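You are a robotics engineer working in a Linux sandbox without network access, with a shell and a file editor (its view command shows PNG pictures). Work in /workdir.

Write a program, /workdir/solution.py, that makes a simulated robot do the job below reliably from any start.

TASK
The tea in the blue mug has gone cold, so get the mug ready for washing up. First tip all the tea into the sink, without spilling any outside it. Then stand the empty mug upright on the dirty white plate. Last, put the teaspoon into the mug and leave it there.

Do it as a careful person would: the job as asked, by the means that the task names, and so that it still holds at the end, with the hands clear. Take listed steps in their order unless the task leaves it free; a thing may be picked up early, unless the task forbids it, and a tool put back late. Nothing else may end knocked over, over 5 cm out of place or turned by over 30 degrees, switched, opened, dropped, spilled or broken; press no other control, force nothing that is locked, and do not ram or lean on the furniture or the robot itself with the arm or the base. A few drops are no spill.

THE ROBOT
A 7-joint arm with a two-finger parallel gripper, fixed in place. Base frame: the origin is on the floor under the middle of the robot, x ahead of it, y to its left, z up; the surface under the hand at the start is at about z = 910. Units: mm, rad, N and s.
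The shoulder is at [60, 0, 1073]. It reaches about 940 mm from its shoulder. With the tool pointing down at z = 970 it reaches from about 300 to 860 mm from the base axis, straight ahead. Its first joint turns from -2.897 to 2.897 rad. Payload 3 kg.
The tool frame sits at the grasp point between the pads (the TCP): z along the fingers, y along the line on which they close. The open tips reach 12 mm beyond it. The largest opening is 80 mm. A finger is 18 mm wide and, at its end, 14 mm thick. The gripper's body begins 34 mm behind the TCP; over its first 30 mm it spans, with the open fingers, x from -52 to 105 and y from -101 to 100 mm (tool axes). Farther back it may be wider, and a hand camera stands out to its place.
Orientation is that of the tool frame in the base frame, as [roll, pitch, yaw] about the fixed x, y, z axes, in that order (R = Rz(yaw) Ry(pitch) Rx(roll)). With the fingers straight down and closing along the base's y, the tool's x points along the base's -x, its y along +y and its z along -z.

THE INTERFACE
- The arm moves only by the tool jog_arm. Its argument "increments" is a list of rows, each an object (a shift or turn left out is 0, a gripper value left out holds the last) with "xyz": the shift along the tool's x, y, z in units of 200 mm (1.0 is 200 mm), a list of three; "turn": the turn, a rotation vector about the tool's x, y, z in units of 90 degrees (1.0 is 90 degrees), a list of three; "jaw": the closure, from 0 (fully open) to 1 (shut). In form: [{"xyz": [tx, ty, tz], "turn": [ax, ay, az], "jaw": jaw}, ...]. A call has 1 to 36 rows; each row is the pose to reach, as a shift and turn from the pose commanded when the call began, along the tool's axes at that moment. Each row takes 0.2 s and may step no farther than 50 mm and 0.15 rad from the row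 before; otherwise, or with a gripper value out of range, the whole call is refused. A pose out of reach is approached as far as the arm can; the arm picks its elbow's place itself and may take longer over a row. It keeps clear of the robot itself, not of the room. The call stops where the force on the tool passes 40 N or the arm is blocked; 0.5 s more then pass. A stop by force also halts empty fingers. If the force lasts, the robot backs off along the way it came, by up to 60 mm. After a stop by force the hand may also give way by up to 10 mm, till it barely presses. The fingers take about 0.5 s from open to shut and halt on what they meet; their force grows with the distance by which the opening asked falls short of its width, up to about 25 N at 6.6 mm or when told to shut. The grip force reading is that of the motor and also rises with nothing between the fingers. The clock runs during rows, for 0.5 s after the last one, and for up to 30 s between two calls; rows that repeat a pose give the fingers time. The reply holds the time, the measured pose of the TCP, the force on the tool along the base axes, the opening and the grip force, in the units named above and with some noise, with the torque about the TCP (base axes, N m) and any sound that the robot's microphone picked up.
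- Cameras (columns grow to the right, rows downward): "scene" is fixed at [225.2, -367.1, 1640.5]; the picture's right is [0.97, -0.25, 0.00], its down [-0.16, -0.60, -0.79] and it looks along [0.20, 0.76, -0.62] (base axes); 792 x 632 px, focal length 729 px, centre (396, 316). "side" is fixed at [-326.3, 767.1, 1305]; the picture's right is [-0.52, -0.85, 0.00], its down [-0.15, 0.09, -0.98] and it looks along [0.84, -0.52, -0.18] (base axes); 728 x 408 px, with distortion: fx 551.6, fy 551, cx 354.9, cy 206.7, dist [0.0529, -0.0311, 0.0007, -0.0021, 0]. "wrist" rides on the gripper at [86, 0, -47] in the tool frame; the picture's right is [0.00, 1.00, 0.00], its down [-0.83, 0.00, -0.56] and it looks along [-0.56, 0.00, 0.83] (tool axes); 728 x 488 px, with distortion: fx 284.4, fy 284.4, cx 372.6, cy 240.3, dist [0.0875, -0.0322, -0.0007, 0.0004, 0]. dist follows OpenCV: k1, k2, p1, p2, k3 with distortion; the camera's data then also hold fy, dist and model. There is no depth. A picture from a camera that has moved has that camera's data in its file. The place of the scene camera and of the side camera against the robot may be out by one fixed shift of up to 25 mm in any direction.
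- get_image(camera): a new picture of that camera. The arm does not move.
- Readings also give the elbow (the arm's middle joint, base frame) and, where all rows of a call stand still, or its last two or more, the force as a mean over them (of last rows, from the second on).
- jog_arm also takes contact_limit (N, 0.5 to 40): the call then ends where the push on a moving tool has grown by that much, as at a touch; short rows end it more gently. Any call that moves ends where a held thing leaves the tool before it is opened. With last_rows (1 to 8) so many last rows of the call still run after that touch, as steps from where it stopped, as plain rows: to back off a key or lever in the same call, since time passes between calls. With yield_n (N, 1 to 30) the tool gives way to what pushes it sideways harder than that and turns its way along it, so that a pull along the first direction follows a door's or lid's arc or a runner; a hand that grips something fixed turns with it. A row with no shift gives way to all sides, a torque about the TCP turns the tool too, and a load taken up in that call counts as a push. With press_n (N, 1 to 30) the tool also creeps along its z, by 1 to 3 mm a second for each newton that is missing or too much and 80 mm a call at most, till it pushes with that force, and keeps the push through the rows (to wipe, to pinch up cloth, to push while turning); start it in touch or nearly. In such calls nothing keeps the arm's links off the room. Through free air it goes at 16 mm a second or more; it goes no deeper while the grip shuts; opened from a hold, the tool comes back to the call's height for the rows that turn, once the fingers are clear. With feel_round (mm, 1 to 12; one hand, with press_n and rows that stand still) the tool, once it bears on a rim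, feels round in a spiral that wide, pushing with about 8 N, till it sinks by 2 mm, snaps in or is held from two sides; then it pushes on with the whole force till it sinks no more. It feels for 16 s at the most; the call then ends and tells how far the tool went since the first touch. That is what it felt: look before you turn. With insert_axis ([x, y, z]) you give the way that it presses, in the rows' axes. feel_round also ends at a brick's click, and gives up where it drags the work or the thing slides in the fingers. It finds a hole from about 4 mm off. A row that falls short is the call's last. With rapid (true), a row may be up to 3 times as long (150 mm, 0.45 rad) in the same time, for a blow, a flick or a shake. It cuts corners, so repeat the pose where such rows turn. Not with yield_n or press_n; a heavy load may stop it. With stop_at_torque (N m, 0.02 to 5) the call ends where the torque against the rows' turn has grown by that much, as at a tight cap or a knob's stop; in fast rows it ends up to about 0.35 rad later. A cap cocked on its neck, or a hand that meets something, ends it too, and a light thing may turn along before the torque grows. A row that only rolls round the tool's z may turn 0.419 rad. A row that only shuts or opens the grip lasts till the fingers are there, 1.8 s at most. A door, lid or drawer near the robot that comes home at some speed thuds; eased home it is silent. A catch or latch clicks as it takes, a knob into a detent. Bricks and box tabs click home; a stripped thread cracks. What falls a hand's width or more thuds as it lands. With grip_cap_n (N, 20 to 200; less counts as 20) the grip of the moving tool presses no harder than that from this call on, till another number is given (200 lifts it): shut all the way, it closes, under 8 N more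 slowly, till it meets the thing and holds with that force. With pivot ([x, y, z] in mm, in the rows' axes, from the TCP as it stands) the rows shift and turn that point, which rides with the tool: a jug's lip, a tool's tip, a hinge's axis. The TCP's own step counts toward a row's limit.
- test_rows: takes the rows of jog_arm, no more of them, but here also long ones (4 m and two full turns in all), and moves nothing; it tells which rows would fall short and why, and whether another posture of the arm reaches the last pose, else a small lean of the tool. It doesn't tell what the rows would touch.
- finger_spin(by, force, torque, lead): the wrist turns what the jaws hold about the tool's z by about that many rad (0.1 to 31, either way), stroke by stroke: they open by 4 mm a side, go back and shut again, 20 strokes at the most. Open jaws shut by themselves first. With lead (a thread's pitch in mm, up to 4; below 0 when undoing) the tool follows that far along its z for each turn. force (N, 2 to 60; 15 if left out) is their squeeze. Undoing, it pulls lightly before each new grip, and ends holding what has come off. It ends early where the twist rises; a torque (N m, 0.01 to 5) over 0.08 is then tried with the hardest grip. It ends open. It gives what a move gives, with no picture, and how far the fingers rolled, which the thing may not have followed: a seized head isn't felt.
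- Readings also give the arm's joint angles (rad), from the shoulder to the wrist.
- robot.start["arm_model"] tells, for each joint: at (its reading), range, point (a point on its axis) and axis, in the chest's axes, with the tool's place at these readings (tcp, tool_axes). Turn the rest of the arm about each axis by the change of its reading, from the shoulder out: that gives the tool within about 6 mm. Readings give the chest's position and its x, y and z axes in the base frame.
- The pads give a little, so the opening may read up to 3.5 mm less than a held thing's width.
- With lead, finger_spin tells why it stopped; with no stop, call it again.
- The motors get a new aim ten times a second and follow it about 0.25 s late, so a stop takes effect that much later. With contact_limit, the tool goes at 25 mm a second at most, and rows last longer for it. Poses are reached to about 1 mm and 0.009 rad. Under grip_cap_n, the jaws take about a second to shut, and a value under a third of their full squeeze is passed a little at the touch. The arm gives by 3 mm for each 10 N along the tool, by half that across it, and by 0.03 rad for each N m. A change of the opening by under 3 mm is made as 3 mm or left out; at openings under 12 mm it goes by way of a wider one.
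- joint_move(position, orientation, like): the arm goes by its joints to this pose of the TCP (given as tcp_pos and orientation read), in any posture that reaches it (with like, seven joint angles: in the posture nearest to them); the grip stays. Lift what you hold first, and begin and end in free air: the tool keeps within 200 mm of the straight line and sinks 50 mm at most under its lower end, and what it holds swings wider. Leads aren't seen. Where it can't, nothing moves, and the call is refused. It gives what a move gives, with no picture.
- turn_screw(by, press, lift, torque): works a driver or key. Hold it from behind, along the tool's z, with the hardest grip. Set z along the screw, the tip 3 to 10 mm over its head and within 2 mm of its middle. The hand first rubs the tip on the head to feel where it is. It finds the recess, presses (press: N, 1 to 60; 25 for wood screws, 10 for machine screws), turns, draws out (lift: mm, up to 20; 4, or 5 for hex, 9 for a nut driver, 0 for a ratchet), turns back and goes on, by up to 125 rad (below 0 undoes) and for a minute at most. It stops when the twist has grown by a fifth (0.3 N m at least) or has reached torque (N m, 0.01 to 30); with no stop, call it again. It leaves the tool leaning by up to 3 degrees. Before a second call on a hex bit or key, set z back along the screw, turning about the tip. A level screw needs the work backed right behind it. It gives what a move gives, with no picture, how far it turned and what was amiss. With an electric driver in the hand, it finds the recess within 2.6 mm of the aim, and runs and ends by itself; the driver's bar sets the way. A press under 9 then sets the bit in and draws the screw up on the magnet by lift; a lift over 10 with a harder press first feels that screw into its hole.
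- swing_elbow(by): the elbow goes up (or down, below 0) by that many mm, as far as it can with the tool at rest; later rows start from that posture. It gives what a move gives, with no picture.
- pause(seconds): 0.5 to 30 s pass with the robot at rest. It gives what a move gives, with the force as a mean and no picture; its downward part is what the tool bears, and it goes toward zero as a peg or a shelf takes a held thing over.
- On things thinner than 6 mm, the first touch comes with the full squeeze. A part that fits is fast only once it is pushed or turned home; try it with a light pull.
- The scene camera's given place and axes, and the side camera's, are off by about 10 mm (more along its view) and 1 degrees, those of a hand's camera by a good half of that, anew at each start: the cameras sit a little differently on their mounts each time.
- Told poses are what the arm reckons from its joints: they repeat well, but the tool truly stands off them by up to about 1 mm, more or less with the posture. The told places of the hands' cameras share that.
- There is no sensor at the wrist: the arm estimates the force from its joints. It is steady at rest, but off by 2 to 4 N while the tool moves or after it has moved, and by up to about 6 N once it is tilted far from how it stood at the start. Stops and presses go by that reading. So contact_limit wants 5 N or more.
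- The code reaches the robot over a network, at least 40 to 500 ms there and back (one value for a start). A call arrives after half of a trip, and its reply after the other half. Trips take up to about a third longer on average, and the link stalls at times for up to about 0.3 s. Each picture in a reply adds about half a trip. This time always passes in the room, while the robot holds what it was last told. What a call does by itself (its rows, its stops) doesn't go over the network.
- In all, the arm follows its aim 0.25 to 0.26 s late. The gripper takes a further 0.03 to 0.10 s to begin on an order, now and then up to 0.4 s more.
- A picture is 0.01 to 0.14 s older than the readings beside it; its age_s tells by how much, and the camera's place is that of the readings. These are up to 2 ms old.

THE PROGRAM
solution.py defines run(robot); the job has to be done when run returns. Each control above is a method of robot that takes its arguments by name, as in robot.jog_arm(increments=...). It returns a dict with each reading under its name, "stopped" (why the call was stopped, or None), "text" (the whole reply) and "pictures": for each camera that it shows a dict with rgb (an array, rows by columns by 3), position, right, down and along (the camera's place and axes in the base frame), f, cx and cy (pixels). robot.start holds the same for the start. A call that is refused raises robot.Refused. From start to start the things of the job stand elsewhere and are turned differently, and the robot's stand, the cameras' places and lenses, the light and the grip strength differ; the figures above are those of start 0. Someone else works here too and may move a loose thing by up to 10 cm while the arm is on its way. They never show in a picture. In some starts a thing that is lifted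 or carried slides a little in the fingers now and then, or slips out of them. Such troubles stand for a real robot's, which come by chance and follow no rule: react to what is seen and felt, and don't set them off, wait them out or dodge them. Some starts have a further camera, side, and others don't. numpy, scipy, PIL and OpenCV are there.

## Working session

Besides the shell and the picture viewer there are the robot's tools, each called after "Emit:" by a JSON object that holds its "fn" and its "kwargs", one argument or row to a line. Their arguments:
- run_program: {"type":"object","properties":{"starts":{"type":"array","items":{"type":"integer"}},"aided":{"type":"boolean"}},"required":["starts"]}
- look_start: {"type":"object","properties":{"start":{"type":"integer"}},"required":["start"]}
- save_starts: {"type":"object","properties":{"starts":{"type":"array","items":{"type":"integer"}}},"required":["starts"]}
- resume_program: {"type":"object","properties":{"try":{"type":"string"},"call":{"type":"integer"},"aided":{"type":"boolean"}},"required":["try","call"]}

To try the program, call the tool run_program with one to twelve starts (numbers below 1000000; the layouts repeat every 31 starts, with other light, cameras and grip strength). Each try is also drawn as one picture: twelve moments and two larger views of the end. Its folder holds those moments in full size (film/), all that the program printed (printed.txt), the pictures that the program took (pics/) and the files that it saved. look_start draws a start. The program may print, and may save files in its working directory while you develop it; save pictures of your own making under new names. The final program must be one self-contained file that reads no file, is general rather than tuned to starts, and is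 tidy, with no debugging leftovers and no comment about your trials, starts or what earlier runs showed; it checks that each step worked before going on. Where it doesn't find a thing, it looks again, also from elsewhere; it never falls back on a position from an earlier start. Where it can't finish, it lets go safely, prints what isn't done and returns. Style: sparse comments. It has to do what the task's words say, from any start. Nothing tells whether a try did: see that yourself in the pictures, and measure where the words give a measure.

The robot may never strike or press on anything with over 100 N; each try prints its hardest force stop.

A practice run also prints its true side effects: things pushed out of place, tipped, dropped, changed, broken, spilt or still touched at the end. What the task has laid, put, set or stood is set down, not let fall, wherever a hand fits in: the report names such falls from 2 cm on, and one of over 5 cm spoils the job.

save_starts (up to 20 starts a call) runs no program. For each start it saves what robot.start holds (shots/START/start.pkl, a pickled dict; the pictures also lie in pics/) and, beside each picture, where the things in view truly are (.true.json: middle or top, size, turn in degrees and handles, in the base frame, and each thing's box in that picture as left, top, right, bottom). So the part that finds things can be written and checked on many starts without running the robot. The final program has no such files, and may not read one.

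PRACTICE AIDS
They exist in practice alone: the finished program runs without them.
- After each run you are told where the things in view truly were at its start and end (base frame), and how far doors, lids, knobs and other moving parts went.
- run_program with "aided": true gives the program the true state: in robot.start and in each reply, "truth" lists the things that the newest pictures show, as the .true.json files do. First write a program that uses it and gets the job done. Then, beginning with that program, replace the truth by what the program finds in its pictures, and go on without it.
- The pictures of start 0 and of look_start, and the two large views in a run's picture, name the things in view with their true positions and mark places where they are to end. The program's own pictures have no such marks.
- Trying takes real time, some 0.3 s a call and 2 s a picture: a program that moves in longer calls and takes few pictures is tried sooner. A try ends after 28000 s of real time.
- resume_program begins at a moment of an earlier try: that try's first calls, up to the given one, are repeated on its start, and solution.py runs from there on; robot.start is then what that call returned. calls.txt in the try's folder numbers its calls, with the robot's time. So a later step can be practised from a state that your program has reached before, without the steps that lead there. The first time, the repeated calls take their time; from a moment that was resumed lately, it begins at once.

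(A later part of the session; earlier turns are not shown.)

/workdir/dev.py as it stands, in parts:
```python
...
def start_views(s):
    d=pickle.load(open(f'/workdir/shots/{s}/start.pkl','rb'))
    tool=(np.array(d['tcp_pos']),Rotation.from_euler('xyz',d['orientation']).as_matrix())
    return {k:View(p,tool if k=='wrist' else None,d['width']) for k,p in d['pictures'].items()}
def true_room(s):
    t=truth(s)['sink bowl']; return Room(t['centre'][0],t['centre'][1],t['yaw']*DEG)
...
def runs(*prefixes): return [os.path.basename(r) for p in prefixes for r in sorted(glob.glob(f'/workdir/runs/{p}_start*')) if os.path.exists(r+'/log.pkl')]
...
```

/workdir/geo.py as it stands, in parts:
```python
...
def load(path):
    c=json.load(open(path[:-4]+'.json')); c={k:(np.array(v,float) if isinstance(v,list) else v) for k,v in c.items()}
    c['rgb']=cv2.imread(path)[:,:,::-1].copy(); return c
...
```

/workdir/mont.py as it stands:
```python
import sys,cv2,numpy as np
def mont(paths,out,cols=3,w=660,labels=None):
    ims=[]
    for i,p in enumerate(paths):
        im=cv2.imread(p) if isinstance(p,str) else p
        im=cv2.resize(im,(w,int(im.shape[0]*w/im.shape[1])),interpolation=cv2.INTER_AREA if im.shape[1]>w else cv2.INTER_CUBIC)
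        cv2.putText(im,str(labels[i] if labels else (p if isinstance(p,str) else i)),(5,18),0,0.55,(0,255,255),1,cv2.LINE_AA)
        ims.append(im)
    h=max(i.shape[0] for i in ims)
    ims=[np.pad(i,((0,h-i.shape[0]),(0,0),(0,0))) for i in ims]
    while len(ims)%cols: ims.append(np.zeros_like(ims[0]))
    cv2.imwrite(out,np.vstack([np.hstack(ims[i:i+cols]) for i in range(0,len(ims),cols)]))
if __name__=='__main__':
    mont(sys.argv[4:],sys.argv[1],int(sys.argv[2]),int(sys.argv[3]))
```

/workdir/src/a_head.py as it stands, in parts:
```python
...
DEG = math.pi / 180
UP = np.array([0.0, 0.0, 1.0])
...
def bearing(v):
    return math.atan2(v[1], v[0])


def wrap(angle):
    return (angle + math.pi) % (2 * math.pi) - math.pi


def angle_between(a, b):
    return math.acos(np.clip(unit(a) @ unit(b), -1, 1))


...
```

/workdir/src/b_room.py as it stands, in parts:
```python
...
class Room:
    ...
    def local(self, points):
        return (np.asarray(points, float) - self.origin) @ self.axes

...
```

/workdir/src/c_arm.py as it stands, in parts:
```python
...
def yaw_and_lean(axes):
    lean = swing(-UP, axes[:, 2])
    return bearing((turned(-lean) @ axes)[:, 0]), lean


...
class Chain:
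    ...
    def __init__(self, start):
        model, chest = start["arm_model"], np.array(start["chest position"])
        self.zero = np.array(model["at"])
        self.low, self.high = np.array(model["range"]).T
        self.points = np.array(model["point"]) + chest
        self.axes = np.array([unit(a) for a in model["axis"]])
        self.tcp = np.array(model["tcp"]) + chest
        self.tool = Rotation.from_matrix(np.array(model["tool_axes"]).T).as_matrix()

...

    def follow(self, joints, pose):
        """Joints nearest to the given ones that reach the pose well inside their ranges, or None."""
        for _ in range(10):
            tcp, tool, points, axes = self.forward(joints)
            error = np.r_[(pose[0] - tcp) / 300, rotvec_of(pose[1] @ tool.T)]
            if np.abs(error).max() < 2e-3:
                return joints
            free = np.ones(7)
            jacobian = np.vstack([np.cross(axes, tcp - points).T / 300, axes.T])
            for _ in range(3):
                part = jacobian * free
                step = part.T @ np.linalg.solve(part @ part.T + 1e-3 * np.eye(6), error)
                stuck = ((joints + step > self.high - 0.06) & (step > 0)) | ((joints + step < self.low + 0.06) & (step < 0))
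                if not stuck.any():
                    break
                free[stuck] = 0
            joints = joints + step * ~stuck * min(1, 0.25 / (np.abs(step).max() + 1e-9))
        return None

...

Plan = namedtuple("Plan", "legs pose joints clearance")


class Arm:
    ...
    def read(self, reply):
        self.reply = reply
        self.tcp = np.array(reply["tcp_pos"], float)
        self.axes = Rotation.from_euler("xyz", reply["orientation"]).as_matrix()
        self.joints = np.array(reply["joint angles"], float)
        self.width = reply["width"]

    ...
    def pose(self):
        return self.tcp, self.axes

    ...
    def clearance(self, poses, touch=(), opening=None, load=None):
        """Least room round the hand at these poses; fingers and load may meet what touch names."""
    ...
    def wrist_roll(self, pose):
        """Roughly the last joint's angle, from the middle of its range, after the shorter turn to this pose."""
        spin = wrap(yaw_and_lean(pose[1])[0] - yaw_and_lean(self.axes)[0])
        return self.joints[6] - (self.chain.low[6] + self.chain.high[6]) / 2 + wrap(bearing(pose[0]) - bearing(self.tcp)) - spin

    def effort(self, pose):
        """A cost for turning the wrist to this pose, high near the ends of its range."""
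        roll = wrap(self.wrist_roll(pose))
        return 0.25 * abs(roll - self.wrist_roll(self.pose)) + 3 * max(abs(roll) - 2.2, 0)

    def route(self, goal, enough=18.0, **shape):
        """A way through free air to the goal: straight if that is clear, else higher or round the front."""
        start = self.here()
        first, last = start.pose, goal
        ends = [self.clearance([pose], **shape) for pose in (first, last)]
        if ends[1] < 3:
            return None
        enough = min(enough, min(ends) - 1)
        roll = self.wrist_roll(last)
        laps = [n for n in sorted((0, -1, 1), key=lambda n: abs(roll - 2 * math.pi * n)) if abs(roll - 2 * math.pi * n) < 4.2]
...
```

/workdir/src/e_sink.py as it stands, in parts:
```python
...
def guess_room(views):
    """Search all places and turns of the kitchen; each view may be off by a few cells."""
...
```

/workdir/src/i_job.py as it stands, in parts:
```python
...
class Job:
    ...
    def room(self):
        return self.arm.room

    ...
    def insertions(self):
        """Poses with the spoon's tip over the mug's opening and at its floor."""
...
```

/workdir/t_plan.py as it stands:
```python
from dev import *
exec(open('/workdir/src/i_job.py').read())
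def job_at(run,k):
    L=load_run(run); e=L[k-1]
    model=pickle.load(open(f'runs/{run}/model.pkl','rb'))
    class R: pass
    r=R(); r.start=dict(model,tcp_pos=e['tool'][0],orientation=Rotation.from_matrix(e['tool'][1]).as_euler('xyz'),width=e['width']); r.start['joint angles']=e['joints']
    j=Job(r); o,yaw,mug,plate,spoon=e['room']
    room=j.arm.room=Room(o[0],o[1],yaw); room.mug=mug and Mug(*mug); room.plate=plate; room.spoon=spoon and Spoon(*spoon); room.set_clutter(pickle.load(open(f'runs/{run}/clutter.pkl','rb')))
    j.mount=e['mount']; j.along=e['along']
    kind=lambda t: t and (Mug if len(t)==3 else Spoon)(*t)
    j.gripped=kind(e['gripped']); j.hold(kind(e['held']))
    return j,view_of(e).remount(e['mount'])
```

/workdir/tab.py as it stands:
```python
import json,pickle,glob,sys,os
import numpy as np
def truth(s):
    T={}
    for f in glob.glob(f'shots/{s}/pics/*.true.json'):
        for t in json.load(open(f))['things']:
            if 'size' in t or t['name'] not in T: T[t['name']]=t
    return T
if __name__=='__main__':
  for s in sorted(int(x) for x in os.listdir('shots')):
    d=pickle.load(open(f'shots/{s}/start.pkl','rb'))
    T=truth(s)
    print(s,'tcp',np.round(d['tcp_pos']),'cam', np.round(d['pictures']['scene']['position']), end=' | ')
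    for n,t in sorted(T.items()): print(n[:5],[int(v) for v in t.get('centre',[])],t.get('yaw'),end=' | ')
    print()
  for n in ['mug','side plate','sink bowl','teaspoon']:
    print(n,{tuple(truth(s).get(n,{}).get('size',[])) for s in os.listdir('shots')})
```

View /workdir/v/pic.png

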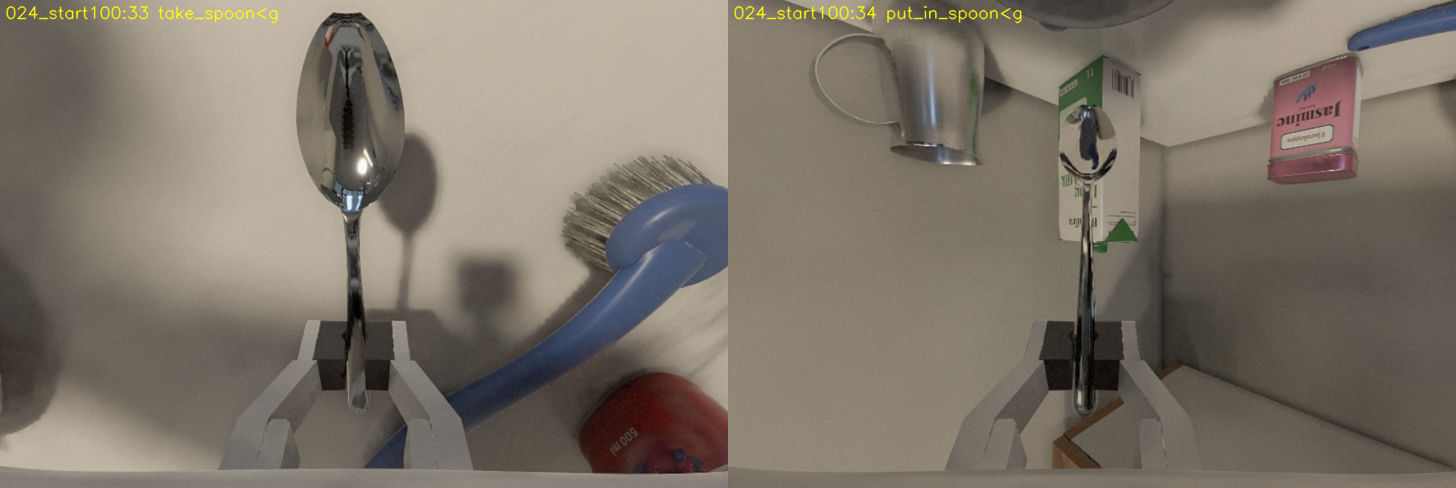

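```bash
cd /workdir && python - <<'E'
from t_plan import *
np.set_printoptions(precision=2,suppress=True,linewidth=170)
allj={}
for run in runs('020','021','023','024'):
    L=pickle.load(open(f'runs/{run}/log.pkl','rb'))
    for e in L: allj.setdefault(e['tag'].split('<')[0],[]).append(e['joints'])
    for e in L:
        if e['tag'].startswith('put_in'):
            print(run, e['joints'], 'r %.0f'%np.hypot(*e['room'][2][0][:2]), 'tilt %.0f'%(angle_between(e['tool'][1][:,2],-UP)/DEG)); break
for k,v in allj.items(): print(k,len(v),np.min(v,0),np.max(v,0))
E
```

```text
020_start12 [ 1.08 -0.17 -0.51  2.3   1.6   0.13 -1.78] r 615 tilt 58
020_start4 [-0.15 -0.63  0.6   2.73  0.82  0.23 -0.51] r 498 tilt 45
020_start5 [ 0.12 -0.28  0.21  2.57 -0.03  0.07  0.11] r 578 tilt 45
020_start6 [-0.73  0.07 -0.56  2.16  0.12  0.13 -0.09] r 659 tilt 45
020_start8 [-1.16 -0.18  1.28  2.2  -1.5   0.01  1.69] r 654 tilt 58
020_start9 [ 0.26 -0.81  0.35  2.89  0.73  0.29 -0.56] r 439 tilt 45
021_start0 [ 0.56 -0.29 -0.35  2.53 -0.48  0.09  0.39] r 581 tilt 46
021_start1 [ 0.57 -0.11 -0.07  2.37  0.1   0.1  -0.13] r 633 tilt 45
021_start10 [-0.2  -0.13  0.51  2.37  0.12  0.1  -0.05] r 638 tilt 45
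021_start11 [ 0.45 -0.61  0.04  2.81  0.28  0.16 -0.29] r 482 tilt 45
021_start13 [ 0.35 -0.44 -0.06  2.68 -0.39  0.13  0.4 ] r 530 tilt 45
021_start14 [-0.18 -0.53  0.64  2.66  0.78  0.18 -0.46] r 524 tilt 45
021_start15 [ 0.75 -0.16 -0.27  2.41  0.01  0.1  -0.07] r 620 tilt 45
021_start17 [ 1.28  0.01 -0.98  2.23 -0.14  0.12  0.17] r 679 tilt 45
021_start18 [ 0.39 -0.21  0.03  2.42  0.45  0.16 -0.5 ] r 607 tilt 45
021_start2 [ 0.38 -0.42 -0.15  2.67 -0.31  0.11  0.25] r 539 tilt 45
021_start3 [ 0.25 -0.48  0.03  2.72  0.    0.11  0.01] r 521 tilt 45
021_start7 [-0.5  -0.45  0.61  2.54 -1.19  0.36  1.72] r 555 tilt 58
023_start19 [ 1.   -0.42 -0.8   2.52 -1.08  0.23  0.84] r 563 tilt 45
023_start20 [ 0.43  0.16  0.11  2.02 -0.15  0.17  0.14] r 730 tilt 45
023_start21 [ 0.2  -0.33  0.38  2.56  0.54  0.11 -0.41] r 566 tilt 45
023_start22 [ 2.1   0.36 -1.92  2.47 -0.28 -0.19  0.65] r 629 tilt 58
023_start23 [ 1.35 -0.75 -1.06  2.5  -1.38  0.56  0.96] r 553 tilt 45
023_start24 [ 0.66 -0.36 -0.35  2.56 -0.81  0.19  0.76] r 558 tilt 45
023_start25 [ 1.1  -0.33 -0.79  2.38 -2.11 -0.03  1.83] r 555 tilt 58
023_start26 [-0.47 -0.3  -0.07  2.6   0.1  -0.02 -0.12] r 568 tilt 49
023_start27 [ 1.73 -0.11 -1.38  2.11 -2.19 -0.11  2.  ] r 624 tilt 58
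023_start28 [ 0.27 -0.43  0.34  2.65  0.49  0.13 -0.35] r 533 tilt 45
023_start29 [ 0.85  0.06 -0.38  2.16  0.3   0.15 -0.31] r 693 tilt 45
023_start30 [-0.06 -0.22  0.39  2.47  0.2   0.09 -0.1 ] r 606 tilt 45
024_start100 [-0.48 -0.3   0.5   2.27 -2.61 -0.13 -3.55] r 553 tilt 58
024_start101 [ 0.38 -0.02  0.01  2.16  1.68  0.12 -1.74] r 657 tilt 58
024_start102 [ 0.04 -0.89  0.55  2.86  1.02  0.44 -0.74] r 436 tilt 45
024_start103 [-0.02 -0.12  0.31  2.38  0.04  0.08  0.01] r 637 tilt 45
024_start104 [-0.07 -0.69  0.62  2.72  1.07  0.38 -0.83] r 486 tilt 44
024_start105 [ 0.78 -0.17 -0.32  2.42 -0.01  0.1  -0.07] r 617 tilt 45
024_start106 [ 1.56 -1.04 -1.06  2.55 -1.55  0.9   1.06] r 529 tilt 44
024_start107 [ 0.01 -0.49  0.42  2.71  0.48  0.11 -0.24] r 526 tilt 45
024_start108 [ 0.76 -0.17 -0.29  2.43 -0.06  0.08 -0.01] r 615 tilt 45
024_start110 [ 1.97 -0.42 -1.62  2.11 -1.13  0.38  0.86] r 683 tilt 45
024_start111 [ 1.09 -0.26 -0.79  2.4  -0.91  0.22  0.81] r 605 tilt 45
find_kitchen 161 [-0.49 -0.81 -0.56  1.46 -0.4   1.43 -3.38] [ 1.5  -0.02  0.65  2.3   0.21  1.74  0.83]
survey 328 [-0.91 -0.75 -0.76  1.42 -0.36  1.11 -0.59] [1.44 0.32 1.29 2.5  0.36 1.49 1.68]
take_mug 203 [-0.98 -0.85 -0.8   1.56 -0.35  0.77 -2.97] [1.56 0.56 0.93 2.93 0.65 1.31 1.29]
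follow_mug 510 [-0.96 -0.75 -0.99  1.47 -1.72  0.84 -2.95] [2.22 0.88 0.89 2.89 0.63 2.29 1.28]
release_mug 50 [-0.7  -0.65 -1.    1.54 -0.29  0.95 -3.12] [1.43 0.47 0.65 2.71 0.43 1.18 1.25]
look_down_on 156 [-1.03 -0.85 -2.14  0.56 -1.03  0.48 -3.02] [2.85 0.97 1.54 2.94 0.86 1.94 1.53]
overview 15 [ 0.24 -0.72 -0.13  1.44 -0.13  1.09 -0.3 ] [0.99 0.29 0.78 2.49 0.12 1.42 2.07]
close_in_on_spoon 106 [-0.73 -0.43 -1.25  0.47 -0.98  0.08 -3.66] [1.83 1.12 0.97 2.85 0.78 1.81 1.6 ]
take_spoon 43 [-0.72 -0.36 -1.4   0.74 -0.95  0.13 -3.27] [1.91 1.07 0.92 2.84 0.76 1.7  1.39]
put_in_spoon 44 [-1.16 -1.04 -1.92  2.02 -2.61 -0.19 -3.55] [2.1  0.36 1.28 2.89 1.68 0.9  2.  ]
```

Emit:
{"fn": "save_starts", "kwargs": {
  "starts": [200,201,202,203,204,205,206,207,208,209,210,211,212,213,214,215,216,217,218,219]
}}

```text
shots/200: start.pkl, pics/000_scene.true.json, pics/000_wrist.true.json, pics/000_side.true.json
shots/201: start.pkl, pics/000_scene.true.json, pics/000_wrist.true.json, pics/000_side.true.json
shots/202: start.pkl, pics/000_scene.true.json, pics/000_wrist.true.json, pics/000_side.true.json
shots/203: start.pkl, pics/000_scene.true.json, pics/000_wrist.true.json, pics/000_side.true.json
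shots/204: start.pkl, pics/000_scene.true.json, pics/000_wrist.true.json, pics/000_side.true.json
shots/205: start.pkl, pics/000_scene.true.json, pics/000_wrist.true.json, pics/000_side.true.json
shots/206: start.pkl, pics/000_scene.true.json, pics/000_wrist.true.json, pics/000_side.true.json
shots/207: start.pkl, pics/000_scene.true.json, pics/000_wrist.true.json, pics/000_side.true.json
shots/208: start.pkl, pics/000_scene.true.json, pics/000_wrist.true.json, pics/000_side.true.json
shots/209: start.pkl, pics/000_scene.true.json, pics/000_wrist.true.json, pics/000_side.true.json
shots/210: start.pkl, pics/000_scene.true.json, pics/000_wrist.true.json, pics/000_side.true.json
shots/211: start.pkl, pics/000_scene.true.json, pics/000_wrist.true.json, pics/000_side.true.json
shots/212: start.pkl, pics/000_scene.true.json, pics/000_wrist.true.json, pics/000_side.true.json
shots/213: start.pkl, pics/000_scene.true.json, pics/000_wrist.true.json, pics/000_side.true.json
shots/214: start.pkl, pics/000_scene.true.json, pics/000_wrist.true.json, pics/000_side.true.json
shots/215: start.pkl, pics/000_scene.true.json, pics/000_wrist.true.json, pics/000_side.true.json
shots/216: start.pkl, pics/000_scene.true.json, pics/000_wrist.true.json, pics/000_side.true.json
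shots/217: start.pkl, pics/000_scene.true.json, pics/000_wrist.true.json, pics/000_side.true.json
shots/218: start.pkl, pics/000_scene.true.json, pics/000_wrist.true.json, pics/000_side.true.json
shots/219: start.pkl, pics/000_scene.true.json, pics/000_wrist.true.json, pics/000_side.true.json
```

```bash
cd /workdir && cp -r src /tmp/src_024 && python - <<'E'
p='src/c_arm.py'; s=open(p).read()
s=s.replace('''    def follow(self, joints, pose):
        """Joints nearest to the given ones that reach the pose well inside their ranges, or None."""
        for _ in range(10):
''','''    def follow(self, joints, pose, steps=10):
        """Joints nearest to the given ones that reach the pose well inside their ranges, or None."""
        for _ in range(steps):
''')
s=s.replace('''Plan = namedtuple("Plan", "legs pose joints clearance")
''','''def strain(joints):
    """Zero in an easy posture; it grows as the elbow folds up and as the wrist straightens or twists."""
    return 4 * max(joints[3] - 2.65, 0) + 2 * max(abs(joints[4]) - 1.6, 0) + 4 * max(0.7 - joints[5], 0)


Plan = namedtuple("Plan", "legs pose joints clearance")
''')
s=s.replace('''    def effort(self, pose):
        """A cost for turning the wrist to this pose, high near the ends of its range."""
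        roll = wrap(self.wrist_roll(pose))
        return 0.25 * abs(roll - self.wrist_roll(self.pose)) + 3 * max(abs(roll) - 2.2, 0)
''','''    def effort(self, pose):
        """A cost for turning the wrist to this pose, high near the ends of its range."""
        roll = wrap(self.wrist_roll(pose))
        return 0.25 * abs(roll - self.wrist_roll(self.pose)) + 3 * max(abs(roll) - 2.2, 0)

    def posture(self, pose):
        """Joints that reach the pose with the elbow up, or None."""
        roll = wrap(bearing(pose[0]) - yaw_and_lean(pose[1])[0] + math.pi - self.chain.middle[6])
        return self.chain.follow(np.array([bearing(pose[0]), -0.1, 0, 2.1, 0, 1.2, self.chain.middle[6] + 0.9 * roll]), pose, 30)

    def discomfort(self, pose):
        joints = self.posture(pose)
        return 4 if joints is None else strain(joints)
''')
s=s.replace('''        self.low, self.high = np.array(model["range"]).T
''','''        self.low, self.high = np.array(model["range"]).T
        self.middle = (self.low + self.high) / 2
''')
s=s.replace("self.joints[6] - (self.chain.low[6] + self.chain.high[6]) / 2 + wrap","self.joints[6] - self.chain.middle[6] + wrap")
open(p,'w').write(s)
E
python - <<'E'
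from t_plan import *
np.set_printoptions(precision=2,suppress=True,linewidth=200)
for run,k in (('024_start100',33),('024_start102',31),('023_start20',54),('024_start110',None)):
    L=pickle.load(open(f'runs/{run}/log.pkl','rb'))
    k=k or [i+1 for i,e in enumerate(L) if e['tag'].startswith('take_spoon')][-1]
    j,v=job_at(run,k); a=j.arm
    print(run,a.joints,a.posture(a.pose), a.wrist_roll(a.pose))
    for x in j.insertions():
        top,low=x.poses; q=a.posture(low)
        print('  %4.0f'%(wrap(yaw_and_lean(top[1])[0]-bearing(-j.room.mug.foot))/DEG),'clear %.0f'%a.clearance([top,low],("mug","plate","counter")),q,'%.1f %.1f'%(a.discomfort(low),a.effort(low)))
E
```

```text
024_start100 [0.28 0.48 0.28 1.67 0.02 1.15 0.79] [0.51 0.47 0.01 1.67 0.15 1.16 0.7 ] 1.5704000000000002
  -172 clear 13 [ 0.16  0.52  0.03  1.52 -0.09  2.12 -3.22] 0.0 1.8
  -157 clear 15 [ 0.2   0.49  0.06  1.58 -0.28  2.07 -3.39] 0.0 2.7
  -142 clear 15 [ 0.24  0.43  0.1   1.68 -0.45  1.98 -3.55] 0.0 3.6
  -127 clear 15 None 4.0 2.8
  -112 clear 15 None 4.0 1.9
   -97 clear 15 None 4.0 1.1
   -82 clear 15 None 4.0 0.2
   -67 clear 15 None 4.0 0.1
   -52 clear 15 None 4.0 0.0
   -37 clear 15 None 4.0 0.0
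   -22 clear 15 None 4.0 0.1
    -7 clear 15 None 4.0 0.2
     8 clear 15 None 4.0 0.2
    23 clear 15 [-0.27 -0.22  0.43  2.57  2.12  0.43 -2.29] 2.1 0.3
    38 clear 15 [ 0.37 -0.2  -0.29  2.57  1.74  0.55 -2.23] 0.9 0.4
    53 clear 15 [ 0.36 -0.16 -0.38  2.53  1.44  0.8  -2.2 ] 0.0 0.4
    68 clear 15 [ 0.21 -0.07 -0.32  2.43  1.24  1.07 -2.23] 0.0 0.5
    83 clear 15 [ 0.11  0.03 -0.26  2.3   1.07  1.3  -2.3 ] 0.0 0.5
    98 clear 15 [ 0.06  0.14 -0.22  2.15  0.92  1.51 -2.39] 0.0 0.6
   113 clear 15 [ 0.03  0.24 -0.17  1.99  0.77  1.68 -2.48] 0.0 0.7
   128 clear 10 [ 0.02  0.34 -0.13  1.83  0.62  1.84 -2.59] 0.0 0.7
024_start102 [-0.34  0.22  0.92  2.27 -0.9   0.53 -1.79] [ 0.55  0.13  0.03  2.3  -0.65  0.42 -1.96] -1.0086
   156 clear 26 [ 0.43 -0.01 -0.07  2.21  0.25  1.69 -2.85] 0.0 0.0
   171 clear 26 [ 0.44  0.02 -0.02  2.16  0.12  1.73 -3.01] 0.0 0.1
  -174 clear 26 [ 0.46  0.03  0.03  2.15 -0.02  1.74 -3.16] 0.0 0.2
  -159 clear 26 [ 0.49  0.02  0.08  2.17 -0.16  1.72 -3.32] 0.0 0.2
  -144 clear 26 [ 0.5  -0.02  0.13  2.22 -0.29  1.67 -3.47] 0.0 0.4
  -129 clear 26 None 4.0 1.2
  -114 clear 26 None 4.0 2.1
   -99 clear 15 [-0.43 -0.59  1.15  2.54 -0.23  1.15  2.  ] 0.0 3.0
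   -54 clear 6 [ 0.81 -0.51 -0.12  2.81 -1.12  0.9   1.99] 0.6 1.7
   -39 clear 22 [ 1.26 -0.71 -0.63  2.86 -1.46  0.98  1.9 ] 0.8 0.9
   -24 clear 26 None 4.0 0.7
    -9 clear 26 None 4.0 0.7
     6 clear 26 None 4.0 0.6
    21 clear 26 None 4.0 0.6
    36 clear 26 None 4.0 0.5
    51 clear 26 [-0.37 -0.71  0.67  2.84  1.43  1.07 -1.96] 0.8 0.4
    66 clear 26 [ 0.54 -0.5  -0.26  2.8   0.93  0.81 -1.93] 0.6 0.4
    81 clear 26 [ 0.53 -0.41 -0.3   2.69  0.81  1.02 -2.08] 0.2 0.3
    96 clear 26 [ 0.47 -0.3  -0.26  2.58  0.72  1.23 -2.25] 0.0 0.2
   111 clear 26 [ 0.43 -0.2  -0.21  2.47  0.61  1.39 -2.4 ] 0.0 0.2
   126 clear 26 [ 0.41 -0.12 -0.16  2.36  0.5   1.52 -2.55] 0.0 0.1
   141 clear 26 [ 0.41 -0.05 -0.12  2.27  0.38  1.62 -2.7 ] 0.0 0.0
023_start20 [ 0.95  0.7   0.11  1.29 -0.3   1.55 -0.5 ] [ 1.    0.69  0.04  1.29 -0.26  1.54 -0.53] 0.2814000000000001
   151 clear 21 None 4.0 0.5
   166 clear 5 None 4.0 0.5
  -149 clear 16 None 4.0 2.2
  -134 clear 21 None 4.0 3.0
  -119 clear 21 [ 1.22  1.03 -0.98  1.04  0.09  1.75  1.97] 0.0 3.3
  -104 clear 21 [ 1.26  0.81 -0.8   1.32 -0.2   1.46  1.92] 0.0 2.5
   -89 clear 21 None 4.0 1.6
   -74 clear 21 [ 0.89  0.45 -0.22  1.69 -0.8   1.09  1.9 ] 0.0 0.8
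   -59 clear 26 [ 0.65  0.36  0.02  1.82 -1.    0.9   1.82] 0.0 0.4
   -44 clear 26 [ 0.63  0.31 -0.02  1.92 -1.09  0.65  1.69] 0.2 0.4
   -29 clear 26 [ 0.65  0.29 -0.11  1.98 -1.13  0.38  1.53] 1.3 0.3
   -14 clear 26 [ 0.77  0.31 -0.31  2.03 -1.    0.09  1.21] 2.4 0.2
     1 clear 26 [ 0.62  0.3  -0.09  2.15 -0.08 -0.09  0.11] 3.2 0.2
    16 clear 26 [ 0.31  0.31  0.34  2.05  0.92  0.04 -1.09] 2.7 0.1
    31 clear 26 [ 0.42  0.29  0.16  1.99  1.13  0.32 -1.48] 1.5 0.1
    46 clear 26 [ 0.44  0.3   0.07  1.94  1.09  0.59 -1.66] 0.4 0.0
    61 clear 26 [ 0.42  0.35  0.03  1.85  1.01  0.84 -1.79] 0.0 0.1
    76 clear 26 [ 0.4   0.42  0.    1.72  0.91  1.09 -1.91] 0.0 0.1
    91 clear 26 [ 0.38  0.52 -0.01  1.55  0.81  1.33 -2.03] 0.0 0.2
   106 clear 21 [ 0.38  0.64 -0.01  1.34  0.71  1.56 -2.14] 0.0 0.3
   121 clear 21 [ 0.37  0.78  0.01  1.07  0.6   1.79 -2.26] 0.0 0.3
   136 clear 21 [ 0.38  1.03  0.05  0.63  0.48  2.08 -2.35] 0.0 0.4
024_start110 [ 1.04  0.55 -0.57  1.63  0.52  1.46  0.42] [ 0.58  0.47 -0.    1.65  0.27  1.38  0.58] 1.2044000000000001
   163 clear 16 [ 0.24  0.89  0.02  0.83  0.2   2.17 -2.84] 0.0 1.3
  -152 clear 5 [ 0.4   0.83  0.03  0.95 -0.32  2.09 -3.55] 0.0 3.3
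  -137 clear 21 [ 0.09  0.8   0.61  1.13 -0.75  2.06 -3.58] 0.0 2.4
  -122 clear 21 [ 1.26  1.   -1.21  1.39  0.2   1.64  1.92] 0.0 1.6
  -107 clear 21 None 4.0 0.7
   -92 clear 24 None 4.0 0.2
   -77 clear 26 None 4.0 0.2
   -62 clear 26 [ 0.36  0.23  0.08  2.01 -1.03  0.91  1.9 ] 0.0 0.1
   -47 clear 26 [ 0.32  0.17  0.06  2.1  -1.15  0.67  1.78] 0.1 0.0
   -32 clear 26 [ 0.29  0.15  0.02  2.15 -1.25  0.41  1.65] 1.1 0.0
   -17 clear 26 [ 0.34  0.17 -0.12  2.17 -1.31  0.15  1.48] 2.2 0.1
    -2 clear 26 [ 0.6   0.19 -0.35  2.32 -0.35 -0.14  0.39] 3.4 0.2
    13 clear 26 [ 0.18  0.18  0.26  2.18  1.26  0.03 -1.35] 2.7 0.2
    28 clear 26 [ 0.31  0.16  0.05  2.16  1.28  0.31 -1.59] 1.6 0.3
    43 clear 26 [ 0.29  0.16 -0.01  2.13  1.19  0.56 -1.73] 0.6 0.4
    58 clear 26 [ 0.25  0.2  -0.04  2.05  1.07  0.81 -1.85] 0.0 0.4
    73 clear 26 [ 0.21  0.27 -0.06  1.94  0.96  1.04 -1.97] 0.0 0.5
    88 clear 26 [ 0.19  0.35 -0.06  1.8   0.84  1.26 -2.09] 0.0 0.6
   103 clear 26 [ 0.18  0.45 -0.06  1.63  0.73  1.47 -2.21] 0.0 0.6
   118 clear 26 [ 0.18  0.56 -0.05  1.44  0.62  1.67 -2.34] 0.0 0.7
   133 clear 26 [ 0.18  0.67 -0.03  1.24  0.5   1.86 -2.48] 0.0 0.8
   148 clear 24 [ 0.2   0.78 -0.    1.04  0.36  2.02 -2.64] 0.0 0.8
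```

```bash
cd /workdir && cat t_sink.py | head -20; cat > t_guess.py <<'E'
from dev import *
for s in map(int,sys.argv[1:]):
    v=start_views(s); tr=true_room(s%31)
    g=guess_room([v['scene'],v['wrist']])
    print(s,'tcp',tr.local(v['wrist'].tool[0]).round(),'scene',tr.local(v['scene'].origin).round(),'err',(g.origin-tr.origin)[:2],'%.0f'%(wrap(g.yaw-tr.yaw)/DEG),flush=True)
E
(python t_guess.py $(seq 200 209) > /tmp/g1.txt &  python t_guess.py $(seq 210 219) > /tmp/g2.txt; wait; cat /tmp/g1.txt /tmp/g2.txt)
```

```text
from dev import *
for s in range(40):
    v=start_views(s); tr=true_room(s); t=time.time()
    r=guess_room([v['scene'],v['wrist']]); t1=time.time()-t
    r2,sup=fit_room([v['wrist']],r)
    print(s,tr.local(r.origin)[:2],round(wrap(r.yaw-tr.yaw)/DEG,1),'|',tr.local(r2.origin)[:2],round(wrap(r2.yaw-tr.yaw)/DEG,1),round(sup,2),round(t1,1),round(time.time()-t,1))
200 tcp [ 471. -333.  319.] scene [-376. -129.  686.] err [10. -3.] 0
201 tcp [ 326. -251.  383.] scene [-338. -380.  724.] err [ 9. -1.] 0
202 tcp [ -41. -316.  344.] scene [-195.   36.  834.] err [ 1. -2.] 0
203 tcp [ 376. -226.  318.] scene [-166.  -71.  900.] err [10.  6.] 0
204 tcp [ 584. -238.  400.] scene [-102. -399.  887.] err [ 9. -2.] 0
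205 tcp [ 364. -186.  411.] scene [-151.   97.  834.] err [1. 6.] 0
206 tcp [ 193. -259.  334.] scene [-227. -612.  670.] err [ 1. -9.] 0
207 tcp [ 586. -209.  363.] scene [-356. -256.  653.] err [ 1. -2.] 0
208 tcp [ 605. -404.  390.] scene [-133. -351.  908.] err [ -6. -10.] 0
209 tcp [ 213. -284.  410.] scene [-590. -235.  971.] err [  1. -10.] 0
210 tcp [ 553. -355.  410.] scene [-384. -299.  633.] err [  9. -10.] 0
211 tcp [ 228. -268.  400.] scene [ 764. -170.  873.] err [-7.  6.] 0
212 tcp [ 557. -254.  343.] scene [-254.  140.  708.] err [ 8. -7.] 0
213 tcp [ -21. -392.  387.] scene [-307. -192.  776.] err [9. 7.] 0
214 tcp [ -44. -397.  385.] scene [-257.  -41.  830.] err [1. 7.] 0
215 tcp [ 584. -222.  370.] scene [-325.  -13.  696.] err [  9. -18.] 0
216 tcp [ 100. -228.  316.] scene [-180.   41.  847.] err [5. 9.] 0
217 tcp [ 481. -242.  317.] scene [-365. -345.  709.] err [5. 1.] 0
218 tcp [ 338. -193.  320.] scene [-397. -298.  631.] err [-7. -1.] 0
219 tcp [ 193. -297.  348.] scene [-249. -597.  711.] err [ 1. -2.] 0
```

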